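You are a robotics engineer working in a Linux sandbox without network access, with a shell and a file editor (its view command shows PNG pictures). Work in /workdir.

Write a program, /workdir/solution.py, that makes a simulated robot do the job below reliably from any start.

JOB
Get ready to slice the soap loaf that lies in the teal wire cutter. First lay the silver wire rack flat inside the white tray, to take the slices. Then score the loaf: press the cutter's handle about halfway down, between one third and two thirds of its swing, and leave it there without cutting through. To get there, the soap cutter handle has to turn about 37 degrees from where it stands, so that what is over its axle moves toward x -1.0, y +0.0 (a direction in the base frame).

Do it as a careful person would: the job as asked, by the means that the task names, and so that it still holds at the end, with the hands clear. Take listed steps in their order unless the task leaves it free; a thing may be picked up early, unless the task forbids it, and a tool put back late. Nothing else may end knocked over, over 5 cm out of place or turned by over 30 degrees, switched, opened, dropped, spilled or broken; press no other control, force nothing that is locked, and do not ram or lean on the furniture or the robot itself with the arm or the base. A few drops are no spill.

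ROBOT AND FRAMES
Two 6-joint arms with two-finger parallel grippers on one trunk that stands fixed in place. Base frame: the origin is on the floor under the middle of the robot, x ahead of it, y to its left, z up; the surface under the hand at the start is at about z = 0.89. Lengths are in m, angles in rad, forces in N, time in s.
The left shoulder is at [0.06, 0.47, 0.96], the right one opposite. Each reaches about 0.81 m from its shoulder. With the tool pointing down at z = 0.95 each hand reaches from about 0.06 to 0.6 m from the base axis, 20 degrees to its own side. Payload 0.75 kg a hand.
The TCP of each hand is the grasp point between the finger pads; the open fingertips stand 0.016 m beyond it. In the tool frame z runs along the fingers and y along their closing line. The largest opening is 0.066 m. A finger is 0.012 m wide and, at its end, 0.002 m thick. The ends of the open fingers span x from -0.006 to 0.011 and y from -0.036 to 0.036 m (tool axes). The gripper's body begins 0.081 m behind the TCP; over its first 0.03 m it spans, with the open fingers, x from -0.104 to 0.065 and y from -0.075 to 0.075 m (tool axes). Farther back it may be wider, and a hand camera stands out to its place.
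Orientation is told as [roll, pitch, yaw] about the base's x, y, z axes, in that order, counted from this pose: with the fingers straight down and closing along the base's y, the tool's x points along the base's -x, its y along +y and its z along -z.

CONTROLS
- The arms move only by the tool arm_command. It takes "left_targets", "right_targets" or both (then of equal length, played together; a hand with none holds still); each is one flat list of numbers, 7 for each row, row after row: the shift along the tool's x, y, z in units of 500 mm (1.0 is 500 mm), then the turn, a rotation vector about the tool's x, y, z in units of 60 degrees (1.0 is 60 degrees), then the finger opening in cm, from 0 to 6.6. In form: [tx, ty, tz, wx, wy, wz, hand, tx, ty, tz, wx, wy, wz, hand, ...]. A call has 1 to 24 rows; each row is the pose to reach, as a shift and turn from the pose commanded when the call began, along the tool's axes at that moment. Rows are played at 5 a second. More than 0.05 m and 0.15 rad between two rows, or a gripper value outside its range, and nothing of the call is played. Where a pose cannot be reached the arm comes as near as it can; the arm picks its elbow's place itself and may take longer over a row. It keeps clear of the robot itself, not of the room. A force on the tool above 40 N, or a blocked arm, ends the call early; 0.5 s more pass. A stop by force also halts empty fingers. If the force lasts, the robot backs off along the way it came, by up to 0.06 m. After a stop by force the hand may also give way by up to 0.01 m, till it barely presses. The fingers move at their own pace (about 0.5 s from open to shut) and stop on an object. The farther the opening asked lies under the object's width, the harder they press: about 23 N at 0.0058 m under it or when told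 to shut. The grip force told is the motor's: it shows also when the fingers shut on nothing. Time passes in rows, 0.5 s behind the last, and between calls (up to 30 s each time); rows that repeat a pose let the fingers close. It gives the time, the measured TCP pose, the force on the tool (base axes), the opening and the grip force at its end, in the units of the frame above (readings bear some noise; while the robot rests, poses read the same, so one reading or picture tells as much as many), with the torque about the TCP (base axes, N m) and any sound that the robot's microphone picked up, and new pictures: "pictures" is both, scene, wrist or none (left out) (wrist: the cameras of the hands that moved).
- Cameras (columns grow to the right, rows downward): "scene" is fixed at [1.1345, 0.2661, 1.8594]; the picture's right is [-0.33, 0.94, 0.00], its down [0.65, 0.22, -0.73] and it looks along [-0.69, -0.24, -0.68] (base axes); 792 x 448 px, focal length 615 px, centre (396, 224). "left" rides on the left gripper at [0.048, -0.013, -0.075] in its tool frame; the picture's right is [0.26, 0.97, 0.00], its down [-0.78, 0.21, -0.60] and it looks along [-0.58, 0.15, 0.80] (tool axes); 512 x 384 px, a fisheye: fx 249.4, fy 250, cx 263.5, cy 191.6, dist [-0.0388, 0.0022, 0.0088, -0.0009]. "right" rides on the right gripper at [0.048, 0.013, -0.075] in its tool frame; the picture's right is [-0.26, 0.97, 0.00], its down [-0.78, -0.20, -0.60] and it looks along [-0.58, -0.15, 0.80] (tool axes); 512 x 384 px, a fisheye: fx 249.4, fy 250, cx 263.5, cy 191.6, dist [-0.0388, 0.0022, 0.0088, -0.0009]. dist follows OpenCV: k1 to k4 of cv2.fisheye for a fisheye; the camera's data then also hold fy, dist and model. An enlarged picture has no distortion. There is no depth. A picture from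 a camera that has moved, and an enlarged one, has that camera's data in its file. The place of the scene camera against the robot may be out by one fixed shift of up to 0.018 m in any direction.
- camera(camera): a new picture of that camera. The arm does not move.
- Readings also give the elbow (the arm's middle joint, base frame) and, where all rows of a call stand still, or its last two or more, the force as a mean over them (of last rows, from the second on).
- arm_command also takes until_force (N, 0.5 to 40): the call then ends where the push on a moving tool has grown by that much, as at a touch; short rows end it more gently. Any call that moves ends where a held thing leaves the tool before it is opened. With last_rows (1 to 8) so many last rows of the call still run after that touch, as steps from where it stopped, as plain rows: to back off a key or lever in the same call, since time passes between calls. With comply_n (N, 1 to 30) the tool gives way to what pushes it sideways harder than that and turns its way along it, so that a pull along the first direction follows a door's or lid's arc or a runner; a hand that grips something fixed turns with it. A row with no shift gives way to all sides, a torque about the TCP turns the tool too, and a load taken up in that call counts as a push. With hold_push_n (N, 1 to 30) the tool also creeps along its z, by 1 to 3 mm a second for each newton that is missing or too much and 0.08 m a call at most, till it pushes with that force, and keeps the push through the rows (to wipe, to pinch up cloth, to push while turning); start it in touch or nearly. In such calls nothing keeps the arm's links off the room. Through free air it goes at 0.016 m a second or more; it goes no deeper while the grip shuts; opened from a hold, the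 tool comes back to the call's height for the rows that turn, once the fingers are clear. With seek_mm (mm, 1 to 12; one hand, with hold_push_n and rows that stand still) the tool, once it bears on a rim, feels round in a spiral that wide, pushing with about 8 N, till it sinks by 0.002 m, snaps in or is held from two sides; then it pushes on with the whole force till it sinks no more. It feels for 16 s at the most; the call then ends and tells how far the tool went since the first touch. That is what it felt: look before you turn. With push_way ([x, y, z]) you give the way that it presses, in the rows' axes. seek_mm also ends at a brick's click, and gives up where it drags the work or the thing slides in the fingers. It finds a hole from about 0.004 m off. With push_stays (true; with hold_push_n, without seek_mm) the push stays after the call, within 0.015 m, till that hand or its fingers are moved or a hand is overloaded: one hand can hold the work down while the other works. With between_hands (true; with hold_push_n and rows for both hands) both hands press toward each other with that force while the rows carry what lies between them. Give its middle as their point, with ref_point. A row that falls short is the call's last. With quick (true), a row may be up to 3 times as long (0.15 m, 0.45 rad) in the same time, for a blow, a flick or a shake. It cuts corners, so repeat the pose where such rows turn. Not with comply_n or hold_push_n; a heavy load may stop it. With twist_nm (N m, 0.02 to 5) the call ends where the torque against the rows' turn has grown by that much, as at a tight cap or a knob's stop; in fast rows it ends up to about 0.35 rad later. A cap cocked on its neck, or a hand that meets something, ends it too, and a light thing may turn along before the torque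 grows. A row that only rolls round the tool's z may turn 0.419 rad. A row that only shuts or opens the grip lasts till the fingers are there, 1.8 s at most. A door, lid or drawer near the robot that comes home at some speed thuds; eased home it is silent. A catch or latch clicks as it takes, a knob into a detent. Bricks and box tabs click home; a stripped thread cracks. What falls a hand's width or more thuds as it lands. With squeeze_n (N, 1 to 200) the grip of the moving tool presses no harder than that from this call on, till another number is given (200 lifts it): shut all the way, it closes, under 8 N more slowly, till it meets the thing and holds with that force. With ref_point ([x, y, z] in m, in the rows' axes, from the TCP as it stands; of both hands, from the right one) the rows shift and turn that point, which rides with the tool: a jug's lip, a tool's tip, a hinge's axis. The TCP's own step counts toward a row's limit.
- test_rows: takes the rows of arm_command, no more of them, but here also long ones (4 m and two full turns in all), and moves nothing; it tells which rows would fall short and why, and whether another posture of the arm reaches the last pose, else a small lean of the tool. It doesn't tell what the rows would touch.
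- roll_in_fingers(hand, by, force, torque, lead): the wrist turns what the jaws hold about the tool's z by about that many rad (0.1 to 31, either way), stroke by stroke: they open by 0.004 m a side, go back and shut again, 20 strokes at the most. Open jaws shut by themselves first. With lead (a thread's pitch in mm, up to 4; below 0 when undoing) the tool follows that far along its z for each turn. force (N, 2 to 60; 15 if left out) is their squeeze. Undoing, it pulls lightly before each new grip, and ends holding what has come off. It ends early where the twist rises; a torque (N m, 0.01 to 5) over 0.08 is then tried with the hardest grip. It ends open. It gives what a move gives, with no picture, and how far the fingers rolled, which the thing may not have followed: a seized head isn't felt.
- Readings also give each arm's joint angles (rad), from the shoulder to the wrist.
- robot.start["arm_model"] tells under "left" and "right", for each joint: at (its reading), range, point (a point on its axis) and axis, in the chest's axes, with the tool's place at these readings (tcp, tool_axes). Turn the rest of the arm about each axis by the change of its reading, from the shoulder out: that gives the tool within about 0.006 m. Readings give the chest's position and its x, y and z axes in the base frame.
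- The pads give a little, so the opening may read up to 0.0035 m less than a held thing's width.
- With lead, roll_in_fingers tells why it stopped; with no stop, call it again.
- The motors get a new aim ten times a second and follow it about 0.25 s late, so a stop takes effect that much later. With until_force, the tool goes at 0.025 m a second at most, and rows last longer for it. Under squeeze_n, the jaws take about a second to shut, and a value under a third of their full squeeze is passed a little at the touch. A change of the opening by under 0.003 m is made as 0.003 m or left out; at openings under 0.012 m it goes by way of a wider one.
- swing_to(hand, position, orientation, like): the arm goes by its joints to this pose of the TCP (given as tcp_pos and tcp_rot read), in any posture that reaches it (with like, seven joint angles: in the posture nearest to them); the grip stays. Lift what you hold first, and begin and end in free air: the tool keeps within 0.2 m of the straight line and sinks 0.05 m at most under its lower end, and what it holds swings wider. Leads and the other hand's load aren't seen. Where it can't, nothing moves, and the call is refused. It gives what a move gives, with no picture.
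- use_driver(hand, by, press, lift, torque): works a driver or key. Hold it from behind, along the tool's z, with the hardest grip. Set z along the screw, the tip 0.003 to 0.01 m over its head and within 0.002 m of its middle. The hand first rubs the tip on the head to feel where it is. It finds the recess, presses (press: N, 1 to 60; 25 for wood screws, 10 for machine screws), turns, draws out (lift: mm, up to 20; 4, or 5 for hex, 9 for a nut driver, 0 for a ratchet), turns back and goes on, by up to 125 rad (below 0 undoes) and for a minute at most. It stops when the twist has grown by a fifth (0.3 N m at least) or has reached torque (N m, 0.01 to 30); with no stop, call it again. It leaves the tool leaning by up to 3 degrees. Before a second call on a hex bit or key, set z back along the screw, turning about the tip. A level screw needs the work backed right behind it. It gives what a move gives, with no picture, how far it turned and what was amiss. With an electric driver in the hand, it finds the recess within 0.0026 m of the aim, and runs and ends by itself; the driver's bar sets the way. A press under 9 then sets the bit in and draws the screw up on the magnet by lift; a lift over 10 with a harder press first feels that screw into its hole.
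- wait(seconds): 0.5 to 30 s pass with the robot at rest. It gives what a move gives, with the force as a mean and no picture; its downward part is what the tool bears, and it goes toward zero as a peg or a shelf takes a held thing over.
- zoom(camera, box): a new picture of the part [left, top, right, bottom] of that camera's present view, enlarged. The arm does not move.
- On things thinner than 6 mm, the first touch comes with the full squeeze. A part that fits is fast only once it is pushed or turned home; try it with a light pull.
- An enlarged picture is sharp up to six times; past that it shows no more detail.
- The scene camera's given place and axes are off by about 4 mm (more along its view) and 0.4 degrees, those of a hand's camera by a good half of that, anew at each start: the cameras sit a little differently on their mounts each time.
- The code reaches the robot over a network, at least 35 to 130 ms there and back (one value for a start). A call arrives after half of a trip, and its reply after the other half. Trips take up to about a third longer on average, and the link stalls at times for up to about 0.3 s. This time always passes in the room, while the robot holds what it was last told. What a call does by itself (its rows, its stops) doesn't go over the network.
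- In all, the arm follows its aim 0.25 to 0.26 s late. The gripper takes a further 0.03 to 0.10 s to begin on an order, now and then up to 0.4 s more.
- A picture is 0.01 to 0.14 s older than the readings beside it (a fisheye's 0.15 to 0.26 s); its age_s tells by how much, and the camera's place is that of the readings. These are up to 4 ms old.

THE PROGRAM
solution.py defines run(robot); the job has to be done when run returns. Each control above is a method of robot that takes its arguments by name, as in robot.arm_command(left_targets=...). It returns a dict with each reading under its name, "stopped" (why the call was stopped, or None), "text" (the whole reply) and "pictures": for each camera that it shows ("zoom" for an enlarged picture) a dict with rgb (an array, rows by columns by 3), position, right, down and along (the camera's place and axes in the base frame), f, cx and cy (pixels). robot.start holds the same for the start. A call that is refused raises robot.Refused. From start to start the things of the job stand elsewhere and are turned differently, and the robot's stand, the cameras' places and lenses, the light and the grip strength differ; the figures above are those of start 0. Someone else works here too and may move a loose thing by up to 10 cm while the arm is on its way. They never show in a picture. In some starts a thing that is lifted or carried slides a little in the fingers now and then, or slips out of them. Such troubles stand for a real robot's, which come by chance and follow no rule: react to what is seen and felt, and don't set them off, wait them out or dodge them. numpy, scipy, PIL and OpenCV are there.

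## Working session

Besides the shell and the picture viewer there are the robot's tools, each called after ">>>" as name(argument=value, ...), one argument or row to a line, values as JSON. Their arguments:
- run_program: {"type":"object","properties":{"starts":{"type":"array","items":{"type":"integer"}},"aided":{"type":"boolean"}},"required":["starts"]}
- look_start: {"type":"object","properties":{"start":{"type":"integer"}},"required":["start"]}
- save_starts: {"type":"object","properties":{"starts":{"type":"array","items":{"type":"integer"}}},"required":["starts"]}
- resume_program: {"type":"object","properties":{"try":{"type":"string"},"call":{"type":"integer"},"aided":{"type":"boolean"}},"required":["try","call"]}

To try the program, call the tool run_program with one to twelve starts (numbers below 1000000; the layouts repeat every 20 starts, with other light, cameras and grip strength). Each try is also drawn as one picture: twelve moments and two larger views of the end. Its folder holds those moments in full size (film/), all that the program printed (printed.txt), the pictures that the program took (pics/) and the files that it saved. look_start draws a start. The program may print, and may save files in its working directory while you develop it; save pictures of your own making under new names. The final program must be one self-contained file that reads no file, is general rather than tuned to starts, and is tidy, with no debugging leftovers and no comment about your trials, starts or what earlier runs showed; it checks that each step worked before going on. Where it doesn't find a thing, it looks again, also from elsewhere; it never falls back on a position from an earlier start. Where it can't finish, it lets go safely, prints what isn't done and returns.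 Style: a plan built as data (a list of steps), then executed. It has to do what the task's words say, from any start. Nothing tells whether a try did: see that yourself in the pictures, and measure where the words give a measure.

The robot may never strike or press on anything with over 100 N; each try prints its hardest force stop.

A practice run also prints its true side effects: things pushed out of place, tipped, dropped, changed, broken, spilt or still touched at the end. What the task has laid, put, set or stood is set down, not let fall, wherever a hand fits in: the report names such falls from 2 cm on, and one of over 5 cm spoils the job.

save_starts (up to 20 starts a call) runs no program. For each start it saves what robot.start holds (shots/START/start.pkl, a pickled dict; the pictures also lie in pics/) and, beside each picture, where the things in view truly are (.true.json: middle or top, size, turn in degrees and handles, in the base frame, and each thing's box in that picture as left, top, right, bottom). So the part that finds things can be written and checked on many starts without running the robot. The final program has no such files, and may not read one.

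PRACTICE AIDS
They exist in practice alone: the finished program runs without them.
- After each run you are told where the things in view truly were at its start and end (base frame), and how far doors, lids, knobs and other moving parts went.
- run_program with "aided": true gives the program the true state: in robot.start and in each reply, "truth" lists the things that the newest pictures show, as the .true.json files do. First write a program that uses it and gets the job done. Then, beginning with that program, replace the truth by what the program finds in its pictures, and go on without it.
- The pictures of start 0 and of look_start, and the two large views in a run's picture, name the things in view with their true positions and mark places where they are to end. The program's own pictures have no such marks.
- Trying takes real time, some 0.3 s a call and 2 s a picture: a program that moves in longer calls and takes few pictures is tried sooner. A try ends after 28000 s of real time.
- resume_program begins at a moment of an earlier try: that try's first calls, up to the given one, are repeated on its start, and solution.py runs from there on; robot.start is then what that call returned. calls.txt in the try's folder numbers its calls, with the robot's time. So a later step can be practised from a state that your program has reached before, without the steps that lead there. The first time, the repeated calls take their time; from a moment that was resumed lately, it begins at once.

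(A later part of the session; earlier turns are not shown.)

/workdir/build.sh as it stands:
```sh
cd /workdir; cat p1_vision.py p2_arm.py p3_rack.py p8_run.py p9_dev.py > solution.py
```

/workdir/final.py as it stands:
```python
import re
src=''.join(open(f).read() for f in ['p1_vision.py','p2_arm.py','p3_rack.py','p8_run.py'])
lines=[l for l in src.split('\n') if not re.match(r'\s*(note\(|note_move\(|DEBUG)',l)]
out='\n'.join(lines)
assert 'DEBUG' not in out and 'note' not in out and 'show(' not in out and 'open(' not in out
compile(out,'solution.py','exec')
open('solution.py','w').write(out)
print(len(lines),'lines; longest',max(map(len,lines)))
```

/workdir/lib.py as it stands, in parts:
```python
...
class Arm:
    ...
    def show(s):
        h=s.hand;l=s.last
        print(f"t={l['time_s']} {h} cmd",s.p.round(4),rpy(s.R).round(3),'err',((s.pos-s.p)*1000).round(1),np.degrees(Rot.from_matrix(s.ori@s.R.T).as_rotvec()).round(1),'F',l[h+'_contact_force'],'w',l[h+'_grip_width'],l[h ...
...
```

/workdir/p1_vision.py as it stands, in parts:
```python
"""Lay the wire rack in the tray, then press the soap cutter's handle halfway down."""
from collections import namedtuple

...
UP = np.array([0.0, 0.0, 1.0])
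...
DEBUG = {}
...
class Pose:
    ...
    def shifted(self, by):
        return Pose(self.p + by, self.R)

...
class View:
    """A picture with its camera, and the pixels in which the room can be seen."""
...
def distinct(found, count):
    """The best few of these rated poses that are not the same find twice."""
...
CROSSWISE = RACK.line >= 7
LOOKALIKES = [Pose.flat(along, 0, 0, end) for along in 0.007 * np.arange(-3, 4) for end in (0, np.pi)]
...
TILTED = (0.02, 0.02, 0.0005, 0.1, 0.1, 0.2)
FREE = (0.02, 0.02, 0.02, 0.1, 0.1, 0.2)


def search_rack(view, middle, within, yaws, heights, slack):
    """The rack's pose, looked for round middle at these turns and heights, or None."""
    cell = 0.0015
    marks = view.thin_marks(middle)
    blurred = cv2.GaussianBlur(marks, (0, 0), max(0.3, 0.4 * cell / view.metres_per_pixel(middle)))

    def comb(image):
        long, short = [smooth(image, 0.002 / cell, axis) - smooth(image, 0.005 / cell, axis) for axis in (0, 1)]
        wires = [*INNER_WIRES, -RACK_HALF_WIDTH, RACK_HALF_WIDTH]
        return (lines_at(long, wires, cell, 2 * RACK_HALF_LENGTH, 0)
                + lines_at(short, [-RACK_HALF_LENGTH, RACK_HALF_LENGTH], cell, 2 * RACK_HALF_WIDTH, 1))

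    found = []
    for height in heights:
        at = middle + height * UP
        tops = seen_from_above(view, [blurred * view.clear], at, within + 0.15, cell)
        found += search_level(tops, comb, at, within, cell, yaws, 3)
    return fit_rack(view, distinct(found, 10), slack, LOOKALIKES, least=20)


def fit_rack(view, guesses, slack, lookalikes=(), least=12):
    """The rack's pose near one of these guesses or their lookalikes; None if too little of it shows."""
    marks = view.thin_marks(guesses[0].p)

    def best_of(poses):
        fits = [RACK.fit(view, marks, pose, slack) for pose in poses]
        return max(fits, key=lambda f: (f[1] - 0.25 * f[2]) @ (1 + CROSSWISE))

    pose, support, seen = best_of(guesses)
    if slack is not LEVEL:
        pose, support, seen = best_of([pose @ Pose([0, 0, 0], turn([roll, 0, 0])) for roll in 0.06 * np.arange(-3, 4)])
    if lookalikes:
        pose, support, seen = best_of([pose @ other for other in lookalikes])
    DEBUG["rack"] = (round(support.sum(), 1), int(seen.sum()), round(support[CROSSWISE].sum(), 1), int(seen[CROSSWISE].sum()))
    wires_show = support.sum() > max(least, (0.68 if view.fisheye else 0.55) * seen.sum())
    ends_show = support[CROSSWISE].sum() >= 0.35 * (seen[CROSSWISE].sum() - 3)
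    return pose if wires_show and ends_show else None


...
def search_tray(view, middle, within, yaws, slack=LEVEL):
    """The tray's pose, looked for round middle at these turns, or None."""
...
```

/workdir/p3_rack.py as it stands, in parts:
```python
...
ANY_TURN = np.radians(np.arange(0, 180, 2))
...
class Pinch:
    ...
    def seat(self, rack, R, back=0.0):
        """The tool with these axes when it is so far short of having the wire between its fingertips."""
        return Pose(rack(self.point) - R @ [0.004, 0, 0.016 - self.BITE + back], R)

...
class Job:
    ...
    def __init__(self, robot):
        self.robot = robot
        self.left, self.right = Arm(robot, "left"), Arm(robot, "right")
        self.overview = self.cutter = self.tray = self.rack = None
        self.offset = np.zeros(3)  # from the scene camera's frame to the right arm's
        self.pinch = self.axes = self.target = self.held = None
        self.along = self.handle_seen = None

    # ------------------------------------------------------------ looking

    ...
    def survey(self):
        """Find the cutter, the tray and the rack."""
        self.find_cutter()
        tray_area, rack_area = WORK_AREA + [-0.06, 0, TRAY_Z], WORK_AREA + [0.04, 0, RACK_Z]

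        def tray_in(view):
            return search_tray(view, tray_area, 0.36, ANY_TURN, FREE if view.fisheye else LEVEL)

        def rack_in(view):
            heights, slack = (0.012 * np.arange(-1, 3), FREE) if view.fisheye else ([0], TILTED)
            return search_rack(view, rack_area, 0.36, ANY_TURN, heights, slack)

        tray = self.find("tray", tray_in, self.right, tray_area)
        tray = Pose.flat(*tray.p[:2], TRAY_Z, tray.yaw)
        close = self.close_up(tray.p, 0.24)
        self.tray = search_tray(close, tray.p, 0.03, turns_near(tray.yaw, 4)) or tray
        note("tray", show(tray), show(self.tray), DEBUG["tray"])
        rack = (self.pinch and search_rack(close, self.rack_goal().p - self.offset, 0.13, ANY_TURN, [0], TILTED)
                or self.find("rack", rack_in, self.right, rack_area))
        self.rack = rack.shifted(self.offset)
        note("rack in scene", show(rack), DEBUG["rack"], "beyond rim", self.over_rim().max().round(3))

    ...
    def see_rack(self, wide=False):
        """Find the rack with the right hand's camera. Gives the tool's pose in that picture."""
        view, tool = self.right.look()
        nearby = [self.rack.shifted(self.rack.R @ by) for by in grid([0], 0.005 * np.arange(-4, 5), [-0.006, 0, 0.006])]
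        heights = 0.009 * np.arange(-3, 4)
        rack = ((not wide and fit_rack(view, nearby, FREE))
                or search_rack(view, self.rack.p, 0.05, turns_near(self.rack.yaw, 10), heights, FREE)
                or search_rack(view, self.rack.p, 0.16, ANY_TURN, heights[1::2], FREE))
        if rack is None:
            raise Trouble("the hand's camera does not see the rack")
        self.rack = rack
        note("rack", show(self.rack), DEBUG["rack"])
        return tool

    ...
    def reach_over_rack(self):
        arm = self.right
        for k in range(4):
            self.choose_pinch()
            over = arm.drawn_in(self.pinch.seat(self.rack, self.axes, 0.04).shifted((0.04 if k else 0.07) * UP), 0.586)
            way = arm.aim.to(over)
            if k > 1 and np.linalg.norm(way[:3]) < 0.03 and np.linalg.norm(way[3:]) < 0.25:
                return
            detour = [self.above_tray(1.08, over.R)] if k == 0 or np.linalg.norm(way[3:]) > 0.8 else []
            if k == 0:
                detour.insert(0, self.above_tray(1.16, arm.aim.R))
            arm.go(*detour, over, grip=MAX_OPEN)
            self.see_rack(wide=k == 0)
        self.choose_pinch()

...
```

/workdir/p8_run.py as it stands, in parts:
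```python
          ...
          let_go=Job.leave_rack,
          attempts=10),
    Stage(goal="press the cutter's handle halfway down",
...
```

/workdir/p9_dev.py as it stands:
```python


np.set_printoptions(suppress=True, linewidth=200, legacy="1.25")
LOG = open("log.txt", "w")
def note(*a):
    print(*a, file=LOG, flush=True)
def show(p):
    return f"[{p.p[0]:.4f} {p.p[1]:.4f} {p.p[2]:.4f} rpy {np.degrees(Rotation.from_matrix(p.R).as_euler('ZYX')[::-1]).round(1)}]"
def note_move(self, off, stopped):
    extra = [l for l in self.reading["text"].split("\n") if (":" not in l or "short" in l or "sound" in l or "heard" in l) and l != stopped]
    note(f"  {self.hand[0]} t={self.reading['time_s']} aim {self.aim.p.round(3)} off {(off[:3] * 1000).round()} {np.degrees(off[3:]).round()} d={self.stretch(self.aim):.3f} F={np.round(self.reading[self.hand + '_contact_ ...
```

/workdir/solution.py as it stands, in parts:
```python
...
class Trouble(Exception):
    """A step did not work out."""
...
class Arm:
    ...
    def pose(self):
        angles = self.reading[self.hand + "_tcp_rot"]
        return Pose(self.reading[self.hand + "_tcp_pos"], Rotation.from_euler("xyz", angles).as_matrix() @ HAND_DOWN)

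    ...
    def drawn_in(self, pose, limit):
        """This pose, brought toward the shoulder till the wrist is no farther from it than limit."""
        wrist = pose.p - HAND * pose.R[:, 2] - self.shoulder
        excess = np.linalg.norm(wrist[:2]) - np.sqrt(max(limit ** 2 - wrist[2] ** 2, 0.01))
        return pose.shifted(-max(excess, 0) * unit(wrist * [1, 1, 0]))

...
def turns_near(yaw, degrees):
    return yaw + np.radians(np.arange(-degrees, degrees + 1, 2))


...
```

```bash
cd /workdir && cat lib.py | head -40; cat > t16.py <<'E'
import json, numpy as np, importlib.util
from PIL import Image
import solution as S
def load(f):
    d=json.load(open(f+'.json')); d['rgb']=np.array(Image.open(f+'.png').convert('RGB')); return S.View(d)
d='runs/028_start112/pics/'
for sc,zo in [('001_scene','002_zoom'),('016_scene','017_zoom'),('027_scene','028_zoom'),('038_scene','039_zoom')]:
    v,z=load(d+sc),load(d+zo)
    tray=S.search_tray(z,np.array([0.365,-0.3,S.TRAY_Z]),0.03,S.turns_near(np.radians(95),4))
    a=S.search_rack(z,np.array([*tray.p[:2],S.RACK_Z+S.TRAY_FLOOR]),0.13,S.ANY_TURN,[0],S.TILTED); da=S.DEBUG['rack']
    b=S.search_rack(v,S.WORK_AREA+[0.04,0,S.RACK_Z],0.36,S.ANY_TURN,[0],S.TILTED); db=S.DEBUG['rack']
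    print(sc,S.show(tray),'\n  near tray',a and S.show(a),da,'\n  overview',b and S.show(b),db)
E
python t16.py; sed -n 150,263p p1_vision.py
```

```text
import numpy as np, pickle
from scipy.spatial.transform import Rotation as Rot
R0=np.diag([-1.,1,-1])
def rot(r,p,y): return Rot.from_euler('xyz',[r,p,y]).as_matrix()@R0
def rpy(R): return Rot.from_matrix(R@R0).as_euler('xyz')
N=[0]
def keep(name,obj):
    N[0]+=1
    pickle.dump(obj,open(f'{N[0]:02d}_{name}.pkl','wb'))
class Arm:
    def __init__(s,robot,hand):
        s.robot=robot; s.hand=hand; s.last=robot.start
        s.p=s.pos.copy(); s.R=s.ori.copy(); s.g=s.last[hand+'_grip_width']
    @property
    def pos(s): return np.array(s.last[s.hand+'_tcp_pos'])
    @property
    def ori(s): return rot(*s.last[s.hand+'_tcp_rot'])
    def rows(s,poses):
        out=[]
        for p,R,g in poses:
            out+=list(s.R.T@(p-s.p)/0.5)+list(Rot.from_matrix(s.R.T@R).as_rotvec()/(np.pi/3))+[min(6.6,g*100)]
        return [float(v) for v in out]
    def play(s,poses,**kw):
        for i in range(0,len(poses),24):
            ch=poses[i:i+24]
            s.last=s.robot.arm_command(**{s.hand+'_targets':s.rows(ch)},**kw)
            s.p,s.R,s.g=ch[-1]
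            if s.last['stopped']:
                print('STOP',s.last['stopped']); s.p=s.pos.copy(); s.R=s.ori.copy(); break
        s.show()
        return s.last
    def show(s):
        h=s.hand;l=s.last
        print(f"t={l['time_s']} {h} cmd",s.p.round(4),rpy(s.R).round(3),'err',((s.pos-s.p)*1000).round(1),np.degrees(Rot.from_matrix(s.ori@s.R.T).as_rotvec()).round(1),'F',l[h+'_contact_force'],'w',l[h+'_grip_width'],l[h+'_finger_force'],'q',l[h+'_joint angles'])
    def move(s,p=None,R=None,g=None,step=0.03,turn=0.12,hold=0,**kw):
        p=s.p if p is None else np.array(p,float); R=s.R if R is None else R; g=s.g if g is None else g
        w=Rot.from_matrix(R@s.R.T).as_rotvec()
        n=int(max(1,np.ceil(np.linalg.norm(p-s.p)/step),np.ceil(np.linalg.norm(w)/turn)))
        ps=[(s.p+(p-s.p)*k/n,Rot.from_rotvec(w*k/n).as_matrix()@s.R,g) for k in range(1,n+1)]
        return s.play(ps+[ps[-1]]*hold,**kw)
001_scene [0.3688 -0.3043 0.9110 rpy [-0. -0. 95.]] 
  near tray [0.4813 -0.2718 0.9140 rpy [ 43.6   1.8 -86.9]] (101.9, 107, 6.0, 11) 
  overview [0.6561 -0.2344 0.9103 rpy [ -1.    1.  150.4]] (115.2, 118, 20.3, 22)
016_scene [0.3688 -0.3044 0.9110 rpy [-0. -0. 95.]] 
  near tray [0.4817 -0.2791 0.9138 rpy [ 43.6   1.8 -86.9]] (101.9, 107, 6.0, 11) 
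  overview [0.6643 -0.2999 0.9103 rpy [ -0.7   1.2 150.5]] (115.2, 118, 19.9, 22)
027_scene [0.3688 -0.3043 0.9110 rpy [-0. -0. 95.]] 
  near tray [0.2874 -0.2869 0.9145 rpy [-37.7  -0.   94.9]] (67.9, 107, 5.3, 11) 
  overview [0.6643 -0.2999 0.9103 rpy [ -0.7   1.2 150.5]] (115.3, 118, 20.0, 22)
038_scene [0.3688 -0.3044 0.9110 rpy [-0. -0. 95.]] 
  near tray None (26.6, 118, 13.4, 22) 
  overview [0.6643 -0.2999 0.9103 rpy [ -0.7   1.2 150.5]] (115.3, 118, 19.9, 22)

def edge_marks(image, half):
    slope = np.hypot(*np.gradient(image))
    return slope ** 2 / (slope ** 2 + half ** 2)


def sample(image, pixels):
    return map_coordinates(image, [pixels[..., 1], pixels[..., 0]], output=np.float32, order=1)


def seen_from_above(view, images, middle, reach, cell):
    """Redraw images of this view onto the level square round middle (columns along x, rows along y)."""
    steps = np.arange(-int(reach / cell), int(reach / cell) + 1) * cell
    x, y = np.meshgrid(steps, steps)
    pixels = view.project(np.stack([x, y, 0 * x], -1) + middle).astype(np.float32)
    return [cv2.remap(image.astype(np.float32), pixels, None, cv2.INTER_LINEAR) for image in images]


def search_level(images, score, middle, within, cell, yaws, count):
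    """The best places and turns of a pattern; score rates every cell of the turned top views."""
    n = len(images[0])
    steps = (np.arange(n) - n // 2) * cell
    inside = np.hypot(*np.meshgrid(steps, steps)) <= within
    found = []
    for yaw in yaws:
        warp = cv2.getRotationMatrix2D((n // 2, n // 2), np.degrees(yaw), 1)
        rating = score(*[cv2.warpAffine(image, warp, (n, n)) for image in images])
        rating[~inside] = -1e9
        rows, columns = np.nonzero(inside & (rating == maximum_filter(rating, 7)))
        for k in np.argsort(-rating[rows, columns])[:count]:
            place = middle + turn(yaw * UP) @ [steps[columns[k]], steps[rows[k]], 0]
            found.append((rating[rows[k], columns[k]], Pose.flat(*place, yaw)))
    return found


def distinct(found, count):
    """The best few of these rated poses that are not the same find twice."""
    kept = []
    for _, pose in sorted(found, key=lambda f: -f[0]):
        if all(np.linalg.norm(pose.p - k.p) > 0.009 or abs(wrap_half(pose.yaw - k.yaw)) > 0.09 for k in kept):
            kept.append(pose)
            if len(kept) == count:
                break
    return kept


def lines_at(image, offsets, cell, length, axis):
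    """For each cell, the sum of image along lines of this length at these offsets along axis."""
    n = int(length / cell) | 1
    sums = cv2.boxFilter(image, -1, (n, 1) if axis == 0 else (1, n), normalize=False,
                         borderType=cv2.BORDER_CONSTANT)
    return cell * sum(np.roll(sums, -round(o / cell), axis) for o in offsets)


def smooth(image, sigma, axis):
    n = int(6 * sigma) | 1
    return cv2.GaussianBlur(image, (1, n) if axis == 0 else (n, 1), sigma, sigmaY=sigma)


class Outline:
    """A thing's straight lines, cut into short pieces that are looked for one by one."""

    def __init__(self, lines, piece):
        self.points, self.radius, self.line = [], [], []
        for k, (a, b, radius) in enumerate(lines):
            a, b = np.array(a, float), np.array(b, float)
            n = round(np.linalg.norm(b - a) / piece)
            for i in range(n):
                self.points.append(a + np.outer((i + np.linspace(0.04, 0.96, 13)) / n, b - a))
                self.radius.append(radius)
                self.line.append(k)
        self.points, self.radius, self.line = map(np.array, (self.points, self.radius, self.line))

    def look(self, view, marks, pose, within):
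        """Per piece: its pixel as found, its normal, its blur in pixels, its strength, and whether it is in view."""
        points = pose(self.points)
        pixels = view.project(points)
        along = pixels[:, -1] - pixels[:, 0]
        normal = unit(along[:, ::-1] * [1, -1] + 1e-9)
        size = view.metres_per_pixel(points[:, 6])
        blur = np.maximum(0.9, self.radius / size)
        across = 0.5 * blur[:, None] * np.arange(-28, 29)
        spots = pixels[:, None] + across[:, :, None, None] * normal[:, None, None]
        clear = sample(view.clear, spots)
        profile = (sample(marks, spots) * clear).mean(-1)
        ridge = gaussian_filter1d(profile, 2, mode="nearest") - gaussian_filter1d(profile, 6, mode="nearest")
        liked = ridge * np.exp(-0.5 * (across * size[:, None] / within) ** 2)
        rows, best = np.arange(len(ridge)), np.clip(liked.argmax(1), 1, 55)
        a, b, c = ridge[rows, best - 1], ridge[rows, best], ridge[rows, best + 1]
        fine = np.clip(0.5 * (a - c) / np.minimum(a - 2 * b + c, -1e-6), -1, 1)
        found = pixels[:, 6] + (across[rows, best] + 0.5 * blur * fine)[:, None] * normal
        seen = (clear[:, 25:32].mean((1, 2)) > 0.8) & (np.linalg.norm(along, axis=1) > 2)
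        return found, normal, blur, np.clip(b / 0.08, 0, 1) * seen, seen

    def fit(self, view, marks, guess, slack):
        """Pull the pose onto the picture. Gives it, with each piece's support (0 to 1) and whether it is in view."""
        pose, middles = guess, self.points[:, 6]
        for within in (0.005, 0.004, 0.003, 0.003, 0.002, 0.002, 0.0015):
            found, normal, blur, strength, seen = self.look(view, marks, pose, within)
            width = np.maximum(blur, 0.5 * within / view.metres_per_pixel(pose(middles)))

            def misses(at):
                return ((view.project(at(middles)) - found) * normal).sum(1)

            for _ in range(3):
                miss = misses(pose)
                slope = np.column_stack([(misses(pose.nudged(d)) - miss) / 1e-5 for d in 1e-5 * np.eye(6)])
                weight = strength / (1 + (miss / width) ** 2) ** 2 / blur ** 2
                firm = np.diag(1 / np.square(slack))
                step = np.linalg.solve(slope.T @ (weight[:, None] * slope) + firm,
                                       -slope.T @ (weight * miss) - firm @ guess.to(pose))
                pose = pose.nudged(step)
        return pose, strength * np.exp(-0.5 * (misses(pose) / blur) ** 2), seen
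```

```bash
cd /workdir && python - <<'E'
s=open('p1_vision.py').read()
def rep(s,a,b):
    assert s.count(a)==1,(a,s.count(a))
    return s.replace(a,b)
s=rep(s,"    return fit_rack(view, distinct(found, 10), slack, LOOKALIKES, least=20)\n",
        "    return fit_rack(view, distinct(found, 10), slack, LOOKALIKES, least=20, most_tilt=MOST_LYING_TILT)\n")
s=rep(s,"def fit_rack(view, guesses, slack, lookalikes=(), least=12):","def fit_rack(view, guesses, slack, lookalikes=(), least=12, most_tilt=np.pi):")
s=rep(s,"        return max(fits, key=lambda f: (f[1] - 0.25 * f[2]) @ (1 + CROSSWISE))\n",
        "        return max(fits, key=lambda f: (f[0].tilt < most_tilt, (f[1] - 0.25 * f[2]) @ (1 + CROSSWISE)))\n")
s=rep(s,"    return pose if wires_show and ends_show else None\n","    return pose if wires_show and ends_show and pose.tilt < most_tilt else None\n")
s=rep(s,"FREE = (0.02, 0.02, 0.02, 0.1, 0.1, 0.2)\n","FREE = (0.02, 0.02, 0.02, 0.1, 0.1, 0.2)\nMOST_LYING_TILT = np.radians(24)  # seen edge on, a steeper rack would match any single line\n")
open('p1_vision.py','w').write(s)

s=open('p3_rack.py').read()
s=rep(s,"        rack = (self.pinch and search_rack(close,","        rack = (self.rack and search_rack(close,")
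s=rep(s,'''        rack = ((not wide and fit_rack(view, nearby, FREE))
                or search_rack(view, self.rack.p, 0.05, turns_near(self.rack.yaw, 10), heights, FREE)
                or search_rack(view, self.rack.p, 0.16, ANY_TURN, heights[1::2], FREE))
        if rack is None:
            raise Trouble("the hand's camera does not see the rack")
        self.rack = rack
''','''        self.rack = ((not wide and fit_rack(view, nearby, FREE))
                     or search_rack(view, self.rack.p, 0.05, turns_near(self.rack.yaw, 10), heights, FREE)
                     or search_rack(view, self.rack.p, 0.16, ANY_TURN, heights[1::2], FREE))
        if self.rack is None:
            self.look_heights.rotate()
            raise Trouble("the hand's camera does not see the rack")
''')
s=rep(s,'''        self.along = self.handle_seen = None
''','''        self.along = self.handle_seen = None
        self.look_heights = deque([0.07, 0.11, 0.045])  # of the hand's first look at the rack; another after a miss
''')
s=rep(s,'''            over = arm.drawn_in(self.pinch.seat(self.rack, self.axes, 0.04).shifted((0.04 if k else 0.07) * UP), 0.586)
''','''            height = 0.04 if k else self.look_heights[0]
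            over = arm.drawn_in(self.pinch.seat(self.rack, self.axes, 0.04).shifted(height * UP), 0.586)
''')
open('p3_rack.py','w').write(s)
s=open('p8_run.py').read()
s=rep(s,"attempts=10","attempts=14")
open('p8_run.py','w').write(s)
E
sed -i 's/^from collections import namedtuple/from collections import deque, namedtuple/' p1_vision.py; head -24 p1_vision.py; grep -n -A3 "def tilt" p1_vision.py
cp solution.py sol_old_dev.py; sh build.sh; cp solution.py sol_new_dev.py; nproc
cat > t17.py <<'E'
import json, glob, numpy as np, os
from PIL import Image
from multiprocessing import Pool
import sol_new_dev as S, sol_old_dev as O
def load(M,f):
    d=json.load(open(f+'.json')); d['rgb']=np.array(Image.open(f+'.png').convert('RGB')); return M.View(d)
def one(pair):
    sc,zo=pair
    v=load(S,sc)
    tray=S.search_tray(v,S.WORK_AREA+[-0.06,0,S.TRAY_Z],0.36,S.ANY_TURN,S.LEVEL)
    if tray is None: return pair,'notray',None,None,None
    mid=np.array([*tray.p[:2],S.RACK_Z+S.TRAY_FLOOR]); out=[]
    for M,f,m,w in [(O,zo,mid,0.13),(S,zo,mid,0.13),(S,sc,S.WORK_AREA+[0.04,0,S.RACK_Z],0.36)]:
        a=M.search_rack(load(M,f),m,w,M.ANY_TURN,[0],M.TILTED)
        out.append(a and (a.p[:2].round(3),round(np.degrees(a.tilt)),M.DEBUG['rack']))
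    return pair,tray.p[:2].round(3),*out
pairs=[]
for d in sorted(glob.glob('runs/02[0-9]_start*')+glob.glob('runs/01[5-9]_start*')):
    fs=sorted(f[:-4] for f in glob.glob(d+'/pics/*.png'))
    pairs+=[(a,b) for a,b in zip(fs,fs[1:]) if a.endswith('scene') and b.endswith('zoom')]
print(len(pairs),flush=True)
import pickle
with Pool(os.cpu_count()) as p: R=p.map(one,pairs,1)
pickle.dump(R,open('t17.pkl','wb'))
E
OMP_NUM_THREADS=1 OPENBLAS_NUM_THREADS=1 timeout 3000 python t17.py
```

```text
"""Lay the wire rack in the tray, then press the soap cutter's handle halfway down."""
from collections import deque, namedtuple

import cv2
import numpy as np
from scipy.ndimage import gaussian_filter1d, map_coordinates, maximum_filter
from scipy.spatial.transform import Rotation

UP = np.array([0.0, 0.0, 1.0])
TABLE_Z = 0.89
DEBUG = {}


# ---------------------------------------------------------------- geometry

def unit(v):
    v = np.asarray(v, float)
    return v / np.linalg.norm(v, axis=-1, keepdims=True)


def turn(rotvec):
    return Rotation.from_rotvec(rotvec).as_matrix()


53:    def tilt(self):
54-        return np.arccos(np.clip(self.R[2, 2], -1, 1))
55-
56-    def __call__(self, points):
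--
442:    def tilted(self, rotvec):
443-        """The cutter turned about the middle of its bar."""
444-        bar = self.handle(BAR)
445-        return Cutter(Pose(bar - turn(rotvec) @ bar, turn(rotvec)) @ self.pose, self.angle)
2
127
```

```bash
cd /workdir && python - <<'E'
import pickle,numpy as np
R=pickle.load(open('t17.pkl','rb'))
n=dict(same=0,both_none=0,ov_none=0)
for pair,tray,old,new,ov in R:
    name=pair[0].replace('runs/','').replace('/pics','')
    if isinstance(tray,str): print(name,'no tray'); continue
    diff=(old is None)!=(new is None) or (old is not None and np.linalg.norm(old[0]-new[0])>0.004)
    clash=new is not None and ov is not None and np.linalg.norm(ov[0]-new[0])>0.012
    if ov is None: n['ov_none']+=1
    if diff or clash or (new is None and ov is None): print(name,'tray',tray,'\n   old',old,'\n   new',new,'\n   overview',ov)
    else: n['same' if new is not None else 'both_none']+=1
print(n, 'max tilt',max(r[3][1] for r in R if r[3] is not None))
E
```

```text
019_start13/048_scene tray [ 0.381 -0.311] 
   old (array([ 0.518, -0.323]), 7, (np.float64(76.9), 118, np.float64(19.5), 22)) 
   new (array([ 0.518, -0.323]), 7, (np.float64(76.9), 118, np.float64(19.5), 22)) 
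   overview (array([ 0.531, -0.315]), 8, (np.float64(107.3), 118, np.float64(19.2), 22))
025_start109/001_scene tray [ 0.377 -0.31 ] 
   old (array([ 0.3  , -0.294]), 41, (np.float64(59.5), 107, np.float64(4.8), 11)) 
   new None 
   overview (array([ 0.629, -0.326]), 0, (np.float64(116.5), 118, np.float64(21.5), 22))
028_start112/001_scene tray [ 0.366 -0.304] 
   old (array([ 0.481, -0.272]), 44, (np.float64(101.9), 107, np.float64(6.0), 11)) 
   new None 
   overview (array([ 0.656, -0.234]), 1, (np.float64(115.2), 118, np.float64(20.3), 22))
028_start112/016_scene tray [ 0.365 -0.304] 
   old (array([ 0.482, -0.279]), 44, (np.float64(101.9), 107, np.float64(6.0), 11)) 
   new None 
   overview (array([ 0.664, -0.3  ]), 1, (np.float64(115.2), 118, np.float64(19.9), 22))
028_start112/027_scene tray [ 0.366 -0.304] 
   old (array([ 0.482, -0.279]), 44, (np.float64(101.9), 107, np.float64(6.0), 11)) 
   new None 
   overview (array([ 0.664, -0.3  ]), 1, (np.float64(115.3), 118, np.float64(20.0), 22))
028_start112/038_scene tray [ 0.366 -0.304] 
   old (array([ 0.481, -0.272]), 44, (np.float64(101.9), 107, np.float64(6.0), 11)) 
   new None 
   overview (array([ 0.664, -0.3  ]), 1, (np.float64(115.3), 118, np.float64(19.9), 22))
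029_start112/001_scene tray [ 0.366 -0.304] 
   old (array([ 0.481, -0.272]), 44, (np.float64(101.9), 107, np.float64(6.0), 11)) 
   new None 
   overview (array([ 0.656, -0.234]), 1, (np.float64(115.2), 118, np.float64(20.3), 22))
{'same': 42, 'both_none': 78, 'ov_none': 1} max tilt 7
```

```bash
cd /workdir && python final.py && python -c "import solution"
```

```text
1193 lines; longest 120
```

>>> run_program(
  starts=[124,125,126,127,128,129,130,131,132,133,134,135],
)

```text
start 124: the program ran to its end; ended at 403 s after 242 calls; force stops 1, the hardest at 40 N; side effects: none; picture: runs/030_start124/film.png
truly, at the start (base frame, m): wire drying rack middle [0.669, -0.308, 0.901], turned 84.0 degrees; white drying tray top [0.4, -0.337, 0.894], turned -108.0 degrees; soap cutter handle middle [0.636, 0.1, 1.049], turned to 74.0 degrees (shut 0.0, open 74.0); alcohol spray bottle trigger middle [0.38, -0.609, 1.07], turned to -0.0 degrees (shut 0.0, open 20.0); soap loaf middle [0.442, 0.504, 0.939], turned -166.0 degrees; alcohol spray bottle middle [0.38, -0.64, 1.002], turned -90.0 degrees; soap loaf middle [0.471, 0.411, 0.939], turned -166.0 degrees; drying tray middle [0.4, -0.337, 0.901], turned -108.0 degrees; eleventh wire peg middle [0.559, 0.248, 1.138], turned to -0.0 degrees (shut 0.0, open 360.0); tenth wire peg middle [0.559, 0.22, 1.138], turned to -0.0 degrees (shut 0.0, open 360.0); scrap tub middle [0.4, 0.74, 0.93], turned 93.0 degrees; ninth wire peg middle [0.559, 0.191, 1.138], turned to 0.0 degrees (shut 0.0, open 360.0); eighth wire peg middle [0.559, 0.163, 1.138], turned to -0.0 degrees (shut 0.0, open 360.0); seventh wire peg middle [0.559, 0.134, 1.138], turned to -0.0 degrees (shut 0.0, open 360.0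); sixth wire peg middle [0.559, 0.105, 1.138], turned to 0.0 degrees (shut 0.0, open 360.0)
truly, at the end (base frame, m): wire drying rack middle [0.394, -0.338, 0.905], turned 74.0 degrees; white drying tray top [0.4, -0.337, 0.894], turned -108.0 degrees; soap cutter handle middle [0.559, 0.1, 1.047], turned to 37.7 degrees (shut 0.0, open 74.0); alcohol spray bottle trigger middle [0.38, -0.609, 1.07], turned to -0.0 degrees (shut 0.0, open 20.0); alcohol spray bottle middle [0.38, -0.64, 1.002], turned -90.0 degrees; eleventh wire peg middle [0.444, 0.248, 1.074], turned to -0.0 degrees (shut 0.0, open 360.0); soap loaf middle [0.442, 0.504, 0.939], turned -166.0 degrees; tenth wire peg middle [0.444, 0.22, 1.074], turned to -0.0 degrees (shut 0.0, open 360.0); soap loaf middle [0.471, 0.411, 0.939], turned -166.0 degrees; ninth wire peg middle [0.444, 0.191, 1.074], turned to 0.0 degrees (shut 0.0, open 360.0); drying tray middle [0.4, -0.337, 0.901], turned -108.0 degrees; eighth wire peg middle [0.444, 0.163, 1.074], turned to -0.0 degrees (shut 0.0, open 360.0); seventh wire peg middle [0.444, 0.134, 1.074], turned to -0.0 degrees (shut 0.0, open 360.0); sixth wire peg middle [0.444, 0.105, 1.074], turned to 0.0 degrees (shut 0.0, open 360.0); fifth wire peg middle [0.444, 0.077, 1.074], turned to 0.0 degrees (shut 0.0, open 360.0)
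truly, parts that move: soap cutter handle turns from 0 (shut) to 74 (open) degrees: 74 at the start, 37.7 to 74.9 on the way, 37.7 at the end; alcohol spray bottle trigger turns from 0 (shut) to 20 (open) degrees: -0 at the start, -0 to -0 on the way, -0 at the end; eleventh wire peg turns from 0 (shut) to 360 (open) degrees: -0 at the start, -0 to -0 on the way, -0 at the end; tenth wire peg turns from 0 (shut) to 360 (open) degrees: -0 at the start, -0 to -0 on the way, -0 at the end; ninth wire peg turns from 0 (shut) to 360 (open) degrees: 0 at the start, 0 to 0 on the way, 0 at the end; eighth wire peg turns from 0 (shut) to 360 (open) degrees: -0 at the start, -0 to -0 on the way, -0 at the end; seventh wire peg turns from 0 (shut) to 360 (open) degrees: -0 at the start, -0 to -0 on the way, -0 at the end; sixth wire peg turns from 0 (shut) to 360 (open) degrees: 0 at the start, 0 to 0 on the way, 0 at the end
Trouble: the rack has moved
Done: lay the wire rack flat inside the tray
Done: press the cutter's handle halfway down

start 125: the program ran to its end; ended at 304 s after 166 calls; force stops 0; side effects: none; picture: runs/030_start125/film.png
truly, at the start (base frame, m): wire drying rack middle [0.706, -0.147, 0.901], turned -53.0 degrees; white drying tray top [0.39, -0.2, 0.894], turned 90.0 degrees; soap cutter handle middle [0.636, 0.2, 1.049], turned to 74.0 degrees (shut 0.0, open 74.0); alcohol spray bottle trigger middle [0.38, -0.509, 1.07], turned to -0.0 degrees (shut 0.0, open 20.0); alcohol spray bottle middle [0.38, -0.54, 1.002], turned -90.0 degrees; soap loaf middle [0.471, 0.511, 0.939], turned -166.0 degrees; eleventh wire peg middle [0.559, 0.348, 1.138], turned to -0.0 degrees (shut 0.0, open 360.0); soap loaf middle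 [0.442, 0.604, 0.939], turned -166.0 degrees; sixth wire peg middle [0.559, 0.205, 1.138], turned to 0.0 degrees (shut 0.0, open 360.0); drying tray middle [0.39, -0.2, 0.901], turned 90.0 degrees; fifth wire peg middle [0.559, 0.177, 1.138], turned to 0.0 degrees (shut 0.0, open 360.0); soap loaf middle [0.519, 0.203, 0.954], turned 90.0 degrees; wire soap cutter middle [0.474, 0.2, 0.922], turned 90.0 degrees
truly, at the end (base frame, m): wire drying rack middle [0.39, -0.164, 0.905], turned -88.0 degrees; white drying tray top [0.39, -0.201, 0.894], turned 90.0 degrees; soap cutter handle middle [0.56, 0.2, 1.048], turned to 38.4 degrees (shut 0.0, open 74.0); alcohol spray bottle trigger middle [0.38, -0.509, 1.07], turned to -0.0 degrees (shut 0.0, open 20.0); tenth wire peg middle [0.446, 0.32, 1.075], turned to -0.0 degrees (shut 0.0, open 360.0); alcohol spray bottle middle [0.38, -0.54, 1.002], turned -90.0 degrees; ninth wire peg middle [0.446, 0.291, 1.075], turned to 0.0 degrees (shut 0.0, open 360.0); eighth wire peg middle [0.446, 0.263, 1.075], turned to -0.0 degrees (shut 0.0, open 360.0); soap loaf middle [0.471, 0.511, 0.939], turned -166.0 degrees; soap loaf middle [0.442, 0.604, 0.939], turned -166.0 degrees; sixth wire peg middle [0.446, 0.206, 1.075], turned to 0.0 degrees (shut 0.0, open 360.0); fifth wire peg middle [0.446, 0.177, 1.075], turned to 0.0 degrees (shut 0.0, open 360.0); fourth wire peg middle [0.446, 0.148, 1.075], turned to -0.0 degrees (shut 0.0, open 360.0); third wire peg middle [0.446, 0.12, 1.075], turned to -0.0 degrees (shut 0.0, open 360.0); drying tray middle [0.39, -0.201, 0.901], turned 90.0 degrees; soap loaf middle [0.518, 0.203, 0.954], turned 90.0 degrees
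truly, parts that move: soap cutter handle turns from 0 (shut) to 74 (open) degrees: 74 at the start, 37.8 to 75.1 on the way, 38.4 at the end; alcohol spray bottle trigger turns from 0 (shut) to 20 (open) degrees: -0 at the start, -0 to -0 on the way, -0 at the end; eleventh wire peg turns from 0 (shut) to 360 (open) degrees: -0 at the start, -0 to -0 on the way, -0 at the end; sixth wire peg turns from 0 (shut) to 360 (open) degrees: 0 at the start, 0 to 0 on the way, 0 at the end; fifth wire peg turns from 0 (shut) to 360 (open) degrees: 0 at the start, 0 to 0 on the way, 0 at the end; first wire peg turns from 0 (shut) to 360 (open) degrees: 0 at the start, 0 to 0 on the way, 0 at the end; kitchen scale tare button slides from 0 (shut) to 2 (open) mm: -0 at the start, -0 to -0 on the way, -0 at the end; ninth wire peg turns from 0 (shut) to 360 (open) degrees: 0 at the start, 0 to 0 on the way, 0 at the end
Trouble: the rack has moved
Done: lay the wire rack flat inside the tray
Done: press the cutter's handle halfway down

start 126: the program ran to its end; ended at 108 s after 62 calls; force stops 0; side effects: none; picture: runs/030_start126/film.png
truly, at the start (base frame, m): wire drying rack middle [0.661, -0.229, 0.901], turned -23.0 degrees; white drying tray top [0.383, -0.183, 0.894], turned 92.0 degrees; soap cutter handle middle [0.636, 0.25, 1.049], turned to 74.0 degrees (shut 0.0, open 74.0); alcohol spray bottle trigger middle [0.38, -0.459, 1.07], turned to -0.0 degrees (shut 0.0, open 20.0); alcohol spray bottle middle [0.38, -0.49, 1.002], turned -90.0 degrees; eleventh wire peg middle [0.559, 0.398, 1.138], turned to -0.0 degrees (shut 0.0, open 360.0); tenth wire peg middle [0.559, 0.37, 1.138], turned to -0.0 degrees (shut 0.0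, open 360.0); ninth wire peg middle [0.559, 0.341, 1.138], turned to 0.0 degrees (shut 0.0, open 360.0); soap loaf middle [0.471, 0.561, 0.939], turned -166.0 degrees; soap loaf middle [0.442, 0.654, 0.939], turned -166.0 degrees; soap loaf middle [0.519, 0.253, 0.954], turned 90.0 degrees; wire soap cutter middle [0.474, 0.25, 0.922], turned 90.0 degrees; drying tray middle [0.383, -0.183, 0.901], turned 92.0 degrees
truly, at the end (base frame, m): wire drying rack middle [0.393, -0.18, 0.905], turned -89.0 degrees; white drying tray top [0.383, -0.183, 0.894], turned 92.0 degrees; soap cutter handle middle [0.559, 0.25, 1.048], turned to 38.1 degrees (shut 0.0, open 74.0); alcohol spray bottle trigger middle [0.38, -0.459, 1.07], turned to -0.0 degrees (shut 0.0, open 20.0); tenth wire peg middle [0.445, 0.37, 1.075], turned to -0.0 degrees (shut 0.0, open 360.0); ninth wire peg middle [0.445, 0.341, 1.075], turned to 0.0 degrees (shut 0.0, open 360.0); alcohol spray bottle middle [0.38, -0.49, 1.002], turned -90.0 degrees; eighth wire peg middle [0.445, 0.313, 1.075], turned to -0.0 degrees (shut 0.0, open 360.0); seventh wire peg middle [0.445, 0.284, 1.075], turned to -0.0 degrees (shut 0.0, open 360.0); soap loaf middle [0.471, 0.561, 0.939], turned -166.0 degrees; fourth wire peg middle [0.445, 0.198, 1.075], turned to -0.0 degrees (shut 0.0, open 360.0); soap loaf middle [0.442, 0.654, 0.939], turned -166.0 degrees; third wire peg middle [0.445, 0.17, 1.075], turned to -0.0 degrees (shut 0.0, open 360.0); second wire peg middle [0.445, 0.141, 1.075], turned to -0.0 degrees (shut 0.0, open 360.0); soap loaf middle [0.518, 0.253, 0.954], turned 90.0 degrees; first wire peg middle [0.445, 0.113, 1.075], turned to 0.0 degrees (shut 0.0, open 360.0)
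truly, parts that move: soap cutter handle turns from 0 (shut) to 74 (open) degrees: 74 at the start, 37.9 to 74.7 on the way, 38.1 at the end; alcohol spray bottle trigger turns from 0 (shut) to 20 (open) degrees: -0 at the start, -0 to -0 on the way, -0 at the end; eleventh wire peg turns from 0 (shut) to 360 (open) degrees: -0 at the start, -0 to -0 on the way, -0 at the end; tenth wire peg turns from 0 (shut) to 360 (open) degrees: -0 at the start, -0 to -0 on the way, -0 at the end; ninth wire peg turns from 0 (shut) to 360 (open) degrees: 0 at the start, 0 to 0 on the way, 0 at the end; kitchen scale tare button slides from 0 (shut) to 2 (open) mm: -0 at the start, -0 to -0 on the way, -0 at the end; eighth wire peg turns from 0 (shut) to 360 (open) degrees: -0 at the start, -0 to -0 on the way, -0 at the end; seventh wire peg turns from 0 (shut) to 360 (open) degrees: -0 at the start, -0 to -0 on the way, -0 at the end
Done: lay the wire rack flat inside the tray
Done: press the cutter's handle halfway down

start 127: the program ran to its end; ended at 270 s after 143 calls; force stops 1, the hardest at 40 N; side effects: none; picture: runs/030_start127/film.png
truly, at the start (base frame, m): wire drying rack middle [0.652, -0.292, 0.901], turned 101.0 degrees; white drying tray top [0.422, -0.295, 0.894], turned 88.0 degrees; soap cutter handle middle [0.636, 0.1, 1.049], turned to 74.0 degrees (shut 0.0, open 74.0); alcohol spray bottle trigger middle [0.38, -0.609, 1.07], turned to -0.0 degrees (shut 0.0, open 20.0); soap loaf middle [0.442, 0.504, 0.939], turned -166.0 degrees; alcohol spray bottle middle [0.38, -0.64, 1.002], turned -90.0 degrees; soap loaf middle [0.471, 0.411, 0.939], turned -166.0 degrees; drying tray middle [0.422, -0.295, 0.901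], turned 88.0 degrees; tenth wire peg middle [0.559, 0.22, 1.138], turned to -0.0 degrees (shut 0.0, open 360.0); scrap tub middle [0.4, 0.74, 0.93], turned 93.0 degrees; eighth wire peg middle [0.559, 0.163, 1.138], turned to -0.0 degrees (shut 0.0, open 360.0); seventh wire peg middle [0.559, 0.134, 1.138], turned to -0.0 degrees (shut 0.0, open 360.0)
truly, at the end (base frame, m): wire drying rack middle [0.418, -0.296, 0.905], turned 89.0 degrees; white drying tray top [0.422, -0.295, 0.894], turned 88.0 degrees; soap cutter handle middle [0.559, 0.1, 1.048], turned to 38.1 degrees (shut 0.0, open 74.0); alcohol spray bottle trigger middle [0.38, -0.609, 1.07], turned to -0.0 degrees (shut 0.0, open 20.0); eleventh wire peg middle [0.445, 0.248, 1.075], turned to -0.0 degrees (shut 0.0, open 360.0); alcohol spray bottle middle [0.38, -0.64, 1.002], turned -90.0 degrees; soap loaf middle [0.442, 0.504, 0.939], turned -166.0 degrees; soap loaf middle [0.471, 0.411, 0.939], turned -166.0 degrees; tenth wire peg middle [0.445, 0.22, 1.075], turned to -0.0 degrees (shut 0.0, open 360.0); ninth wire peg middle [0.445, 0.191, 1.075], turned to 0.0 degrees (shut 0.0, open 360.0); eighth wire peg middle [0.445, 0.163, 1.075], turned to -0.0 degrees (shut 0.0, open 360.0); drying tray middle [0.422, -0.295, 0.901], turned 88.0 degrees; seventh wire peg middle [0.445, 0.134, 1.075], turned to -0.0 degrees (shut 0.0, open 360.0); scrap tub middle [0.4, 0.74, 0.93], turned 93.0 degrees; sixth wire peg middle [0.445, 0.106, 1.075], turned to 0.0 degrees (shut 0.0, open 360.0); fifth wire peg middle [0.445, 0.077, 1.075], turned to 0.0 degrees (shut 0.0, open 360.0)
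truly, parts that move: soap cutter handle turns from 0 (shut) to 74 (open) degrees: 74 at the start, 38 to 74.6 on the way, 38.1 at the end; alcohol spray bottle trigger turns from 0 (shut) to 20 (open) degrees: -0 at the start, -0 to -0 on the way, -0 at the end; tenth wire peg turns from 0 (shut) to 360 (open) degrees: -0 at the start, -0 to -0 on the way, -0 at the end; eighth wire peg turns from 0 (shut) to 360 (open) degrees: -0 at the start, -0 to -0 on the way, -0 at the end; seventh wire peg turns from 0 (shut) to 360 (open) degrees: -0 at the start, -0 to -0 on the way, -0 at the end; first wire peg turns from 0 (shut) to 360 (open) degrees: 0 at the start, 0 to 0 on the way, 0 at the end; second wire peg turns from 0 (shut) to 360 (open) degrees: -0 at the start, -0 to -0 on the way, -0 at the end; third wire peg turns from 0 (shut) to 360 (open) degrees: -0 at the start, -0 to -0 on the way, -0 at the end
Trouble: the rack has moved
Trouble: the right arm was stopped: stopped in row 4 (right hand): the held thing left the tool; the commanded pose is now the measured one
Done: lay the wire rack flat inside the tray
Done: press the cutter's handle halfway down

start 128: the program ran to its end; ended at 278 s after 148 calls; force stops 6, the hardest at 40 N; side effects: none; picture: runs/030_start128/film.png
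truly, at the start (base frame, m): wire drying rack middle [0.654, -0.24, 0.901], turned -126.0 degrees; white drying tray top [0.39, -0.25, 0.894], turned 90.0 degrees; soap cutter handle middle [0.636, 0.15, 1.049], turned to 74.0 degrees (shut 0.0, open 74.0); alcohol spray bottle trigger middle [0.38, -0.559, 1.07], turned to -0.0 degrees (shut 0.0, open 20.0); alcohol spray bottle middle [0.38, -0.59, 1.002], turned -90.0 degrees; soap loaf middle [0.442, 0.554, 0.939], turned -166.0 degrees; soap loaf middle [0.471, 0.461, 0.939], turned -166.0 degrees; drying tray middle [0.39, -0.25, 0.901], turned 90.0 degrees; scrap tub middle [0.4, 0.79, 0.93], turned 93.0 degrees; soap loaf middle [0.519, 0.153, 0.954], turned 90.0 degrees
truly, at the end (base frame, m): wire drying rack middle [0.391, -0.251, 0.905], turned -90.0 degrees; white drying tray top [0.39, -0.25, 0.894], turned 90.0 degrees; soap cutter handle middle [0.56, 0.15, 1.048], turned to 38.4 degrees (shut 0.0, open 74.0); alcohol spray bottle trigger middle [0.38, -0.559, 1.07], turned to -0.0 degrees (shut 0.0, open 20.0); alcohol spray bottle middle [0.38, -0.59, 1.002], turned -90.0 degrees; tenth wire peg middle [0.446, 0.27, 1.076], turned to -0.0 degrees (shut 0.0, open 360.0); ninth wire peg middle [0.446, 0.241, 1.076], turned to 0.0 degrees (shut 0.0, open 360.0); soap loaf middle [0.442, 0.554, 0.939], turned -166.0 degrees; soap loaf middle [0.471, 0.461, 0.939], turned -166.0 degrees; eighth wire peg middle [0.446, 0.213, 1.076], turned to -0.0 degrees (shut 0.0, open 360.0); seventh wire peg middle [0.446, 0.184, 1.076], turned to -0.0 degrees (shut 0.0, open 360.0); drying tray middle [0.39, -0.25, 0.901], turned 90.0 degrees; fourth wire peg middle [0.446, 0.098, 1.076], turned to -0.0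 degrees (shut 0.0, open 360.0); scrap tub middle [0.4, 0.79, 0.93], turned 93.0 degrees
truly, parts that move: soap cutter handle turns from 0 (shut) to 74 (open) degrees: 74 at the start, 38.1 to 74.8 on the way, 38.4 at the end; alcohol spray bottle trigger turns from 0 (shut) to 20 (open) degrees: -0 at the start, -0 to -0 on the way, -0 at the end; first wire peg turns from 0 (shut) to 360 (open) degrees: 0 at the start, 0 to 0 on the way, 0 at the end; kitchen scale tare button slides from 0 (shut) to 2 (open) mm: -0 at the start, -0 to -0 on the way, -0 at the end; second wire peg turns from 0 (shut) to 360 (open) degrees: -0 at the start, -0 to -0 on the way, -0 at the end; fifth wire peg turns from 0 (shut) to 360 (open) degrees: 0 at the start, 0 to 0 on the way, 0 at the end; tenth wire peg turns from 0 (shut) to 360 (open) degrees: -0 at the start, -0 to -0 on the way, -0 at the end; ninth wire peg turns from 0 (shut) to 360 (open) degrees: 0 at the start, 0 to 0 on the way, 0 at the end
Trouble: the right arm was stopped: stopped in row 9 (right hand): the force on the tool passed its limit at 40 N (the readings are from after the stop); the commanded pose is now the measured one
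Trouble: the right arm was stopped: stopped in row 7 (right hand): the force on the tool passed its limit at 40 N (the readings are from after the stop); the commanded pose is now the measured one
Trouble: the right arm was stopped: stopped in row 7 (right hand): the force on the tool passed its limit at 40 N (the readings are from after the stop); the commanded pose is now the measured one
Done: lay the wire rack flat inside the tray
Done: press the cutter's handle halfway down

start 129: the program ran to its end; ended at 103 s after 63 calls; force stops 1, the hardest at 40 N; side effects: none; picture: runs/030_start129/film.png
truly, at the start (base frame, m): wire drying rack middle [0.634, -0.316, 0.901], turned -118.0 degrees; white drying tray top [0.39, -0.3, 0.894], turned 90.0 degrees; soap cutter handle middle [0.636, 0.1, 1.049], turned to 74.0 degrees (shut 0.0, open 74.0); alcohol spray bottle trigger middle [0.38, -0.609, 1.07], turned to -0.0 degrees (shut 0.0, open 20.0); soap loaf middle [0.442, 0.504, 0.939], turned -166.0 degrees; alcohol spray bottle middle [0.38, -0.64, 1.002], turned -90.0 degrees; soap loaf middle [0.471, 0.411, 0.939], turned -166.0 degrees; drying tray middle [0.39, -0.3, 0.901], turned 90.0 degrees; scrap tub middle [0.4, 0.74, 0.93], turned 93.0 degrees
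truly, at the end (base frame, m): wire drying rack middle [0.398, -0.31, 0.905], turned -83.0 degrees; white drying tray top [0.39, -0.3, 0.894], turned 90.0 degrees; soap cutter handle middle [0.561, 0.1, 1.048], turned to 39.1 degrees (shut 0.0, open 74.0); alcohol spray bottle trigger middle [0.38, -0.609, 1.07], turned to -0.0 degrees (shut 0.0, open 20.0); alcohol spray bottle middle [0.38, -0.64, 1.002], turned -90.0 degrees; soap loaf middle [0.442, 0.504, 0.939], turned -166.0 degrees; tenth wire peg middle [0.448, 0.22, 1.077], turned to -0.0 degrees (shut 0.0, open 360.0); soap loaf middle [0.471, 0.411, 0.939], turned -166.0 degrees; ninth wire peg middle [0.448, 0.191, 1.077], turned to 0.0 degrees (shut 0.0, open 360.0); drying tray middle [0.39, -0.3, 0.901], turned 90.0 degrees; eighth wire peg middle [0.448, 0.163, 1.077], turned to -0.0 degrees (shut 0.0, open 360.0); scrap tub middle [0.4, 0.74, 0.93], turned 93.0 degrees
truly, parts that move: soap cutter handle turns from 0 (shut) to 74 (open) degrees: 74 at the start, 39 to 74.7 on the way, 39.1 at the end; alcohol spray bottle trigger turns from 0 (shut) to 20 (open) degrees: -0 at the start, -0 to -0 on the way, -0 at the end; first wire peg turns from 0 (shut) to 360 (open) degrees: 0 at the start, 0 to 0 on the way, 0 at the end; kitchen scale tare button slides from 0 (shut) to 2 (open) mm: -0 at the start, -0 to -0 on the way, -0 at the end; ninth wire peg turns from 0 (shut) to 360 (open) degrees: 0 at the start, 0 to 0 on the way, 0 at the end; tenth wire peg turns from 0 (shut) to 360 (open) degrees: -0 at the start, -0 to -0 on the way, -0 at the end; eighth wire peg turns from 0 (shut) to 360 (open) degrees: -0 at the start, -0 to -0 on the way, -0 at the end; eleventh wire peg turns from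 0 (shut) to 360 (open) degrees: -0 at the start, -0 to -0 on the way, -0 at the end
Done: lay the wire rack flat inside the tray
Done: press the cutter's handle halfway down

start 130: the program ran to its end; ended at 154 s after 82 calls; force stops 0; side effects: none; picture: runs/030_start130/film.png
truly, at the start (base frame, m): wire drying rack middle [0.592, -0.219, 0.901], turned -96.0 degrees; white drying tray top [0.363, -0.239, 0.894], turned 96.0 degrees; soap cutter handle middle [0.636, 0.15, 1.049], turned to 74.0 degrees (shut 0.0, open 74.0); alcohol spray bottle trigger middle [0.38, -0.559, 1.07], turned to -0.0 degrees (shut 0.0, open 20.0); alcohol spray bottle middle [0.38, -0.59, 1.002], turned -90.0 degrees; soap loaf middle [0.442, 0.554, 0.939], turned -166.0 degrees; soap loaf middle [0.471, 0.461, 0.939], turned -166.0 degrees; eleventh wire peg middle [0.559, 0.298, 1.138], turned to -0.0 degrees (shut 0.0, open 360.0); tenth wire peg middle [0.559, 0.27, 1.138], turned to -0.0 degrees (shut 0.0, open 360.0); ninth wire peg middle [0.559, 0.241, 1.138], turned to 0.0 degrees (shut 0.0, open 360.0); drying tray middle [0.363, -0.239, 0.901], turned 96.0 degrees; eighth wire peg middle [0.559, 0.213, 1.138], turned to -0.0 degrees (shut 0.0, open 360.0); seventh wire peg middle [0.559, 0.184, 1.138], turned to -0.0 degrees (shut 0.0, open 360.0); sixth wire peg middle [0.559, 0.155, 1.138], turned to 0.0 degrees (shut 0.0, open 360.0); scrap tub middle [0.4, 0.79, 0.93], turned 93.0 degrees; fifth wire peg middle [0.559, 0.127, 1.138], turned to 0.0 degrees (shut 0.0, open 360.0)
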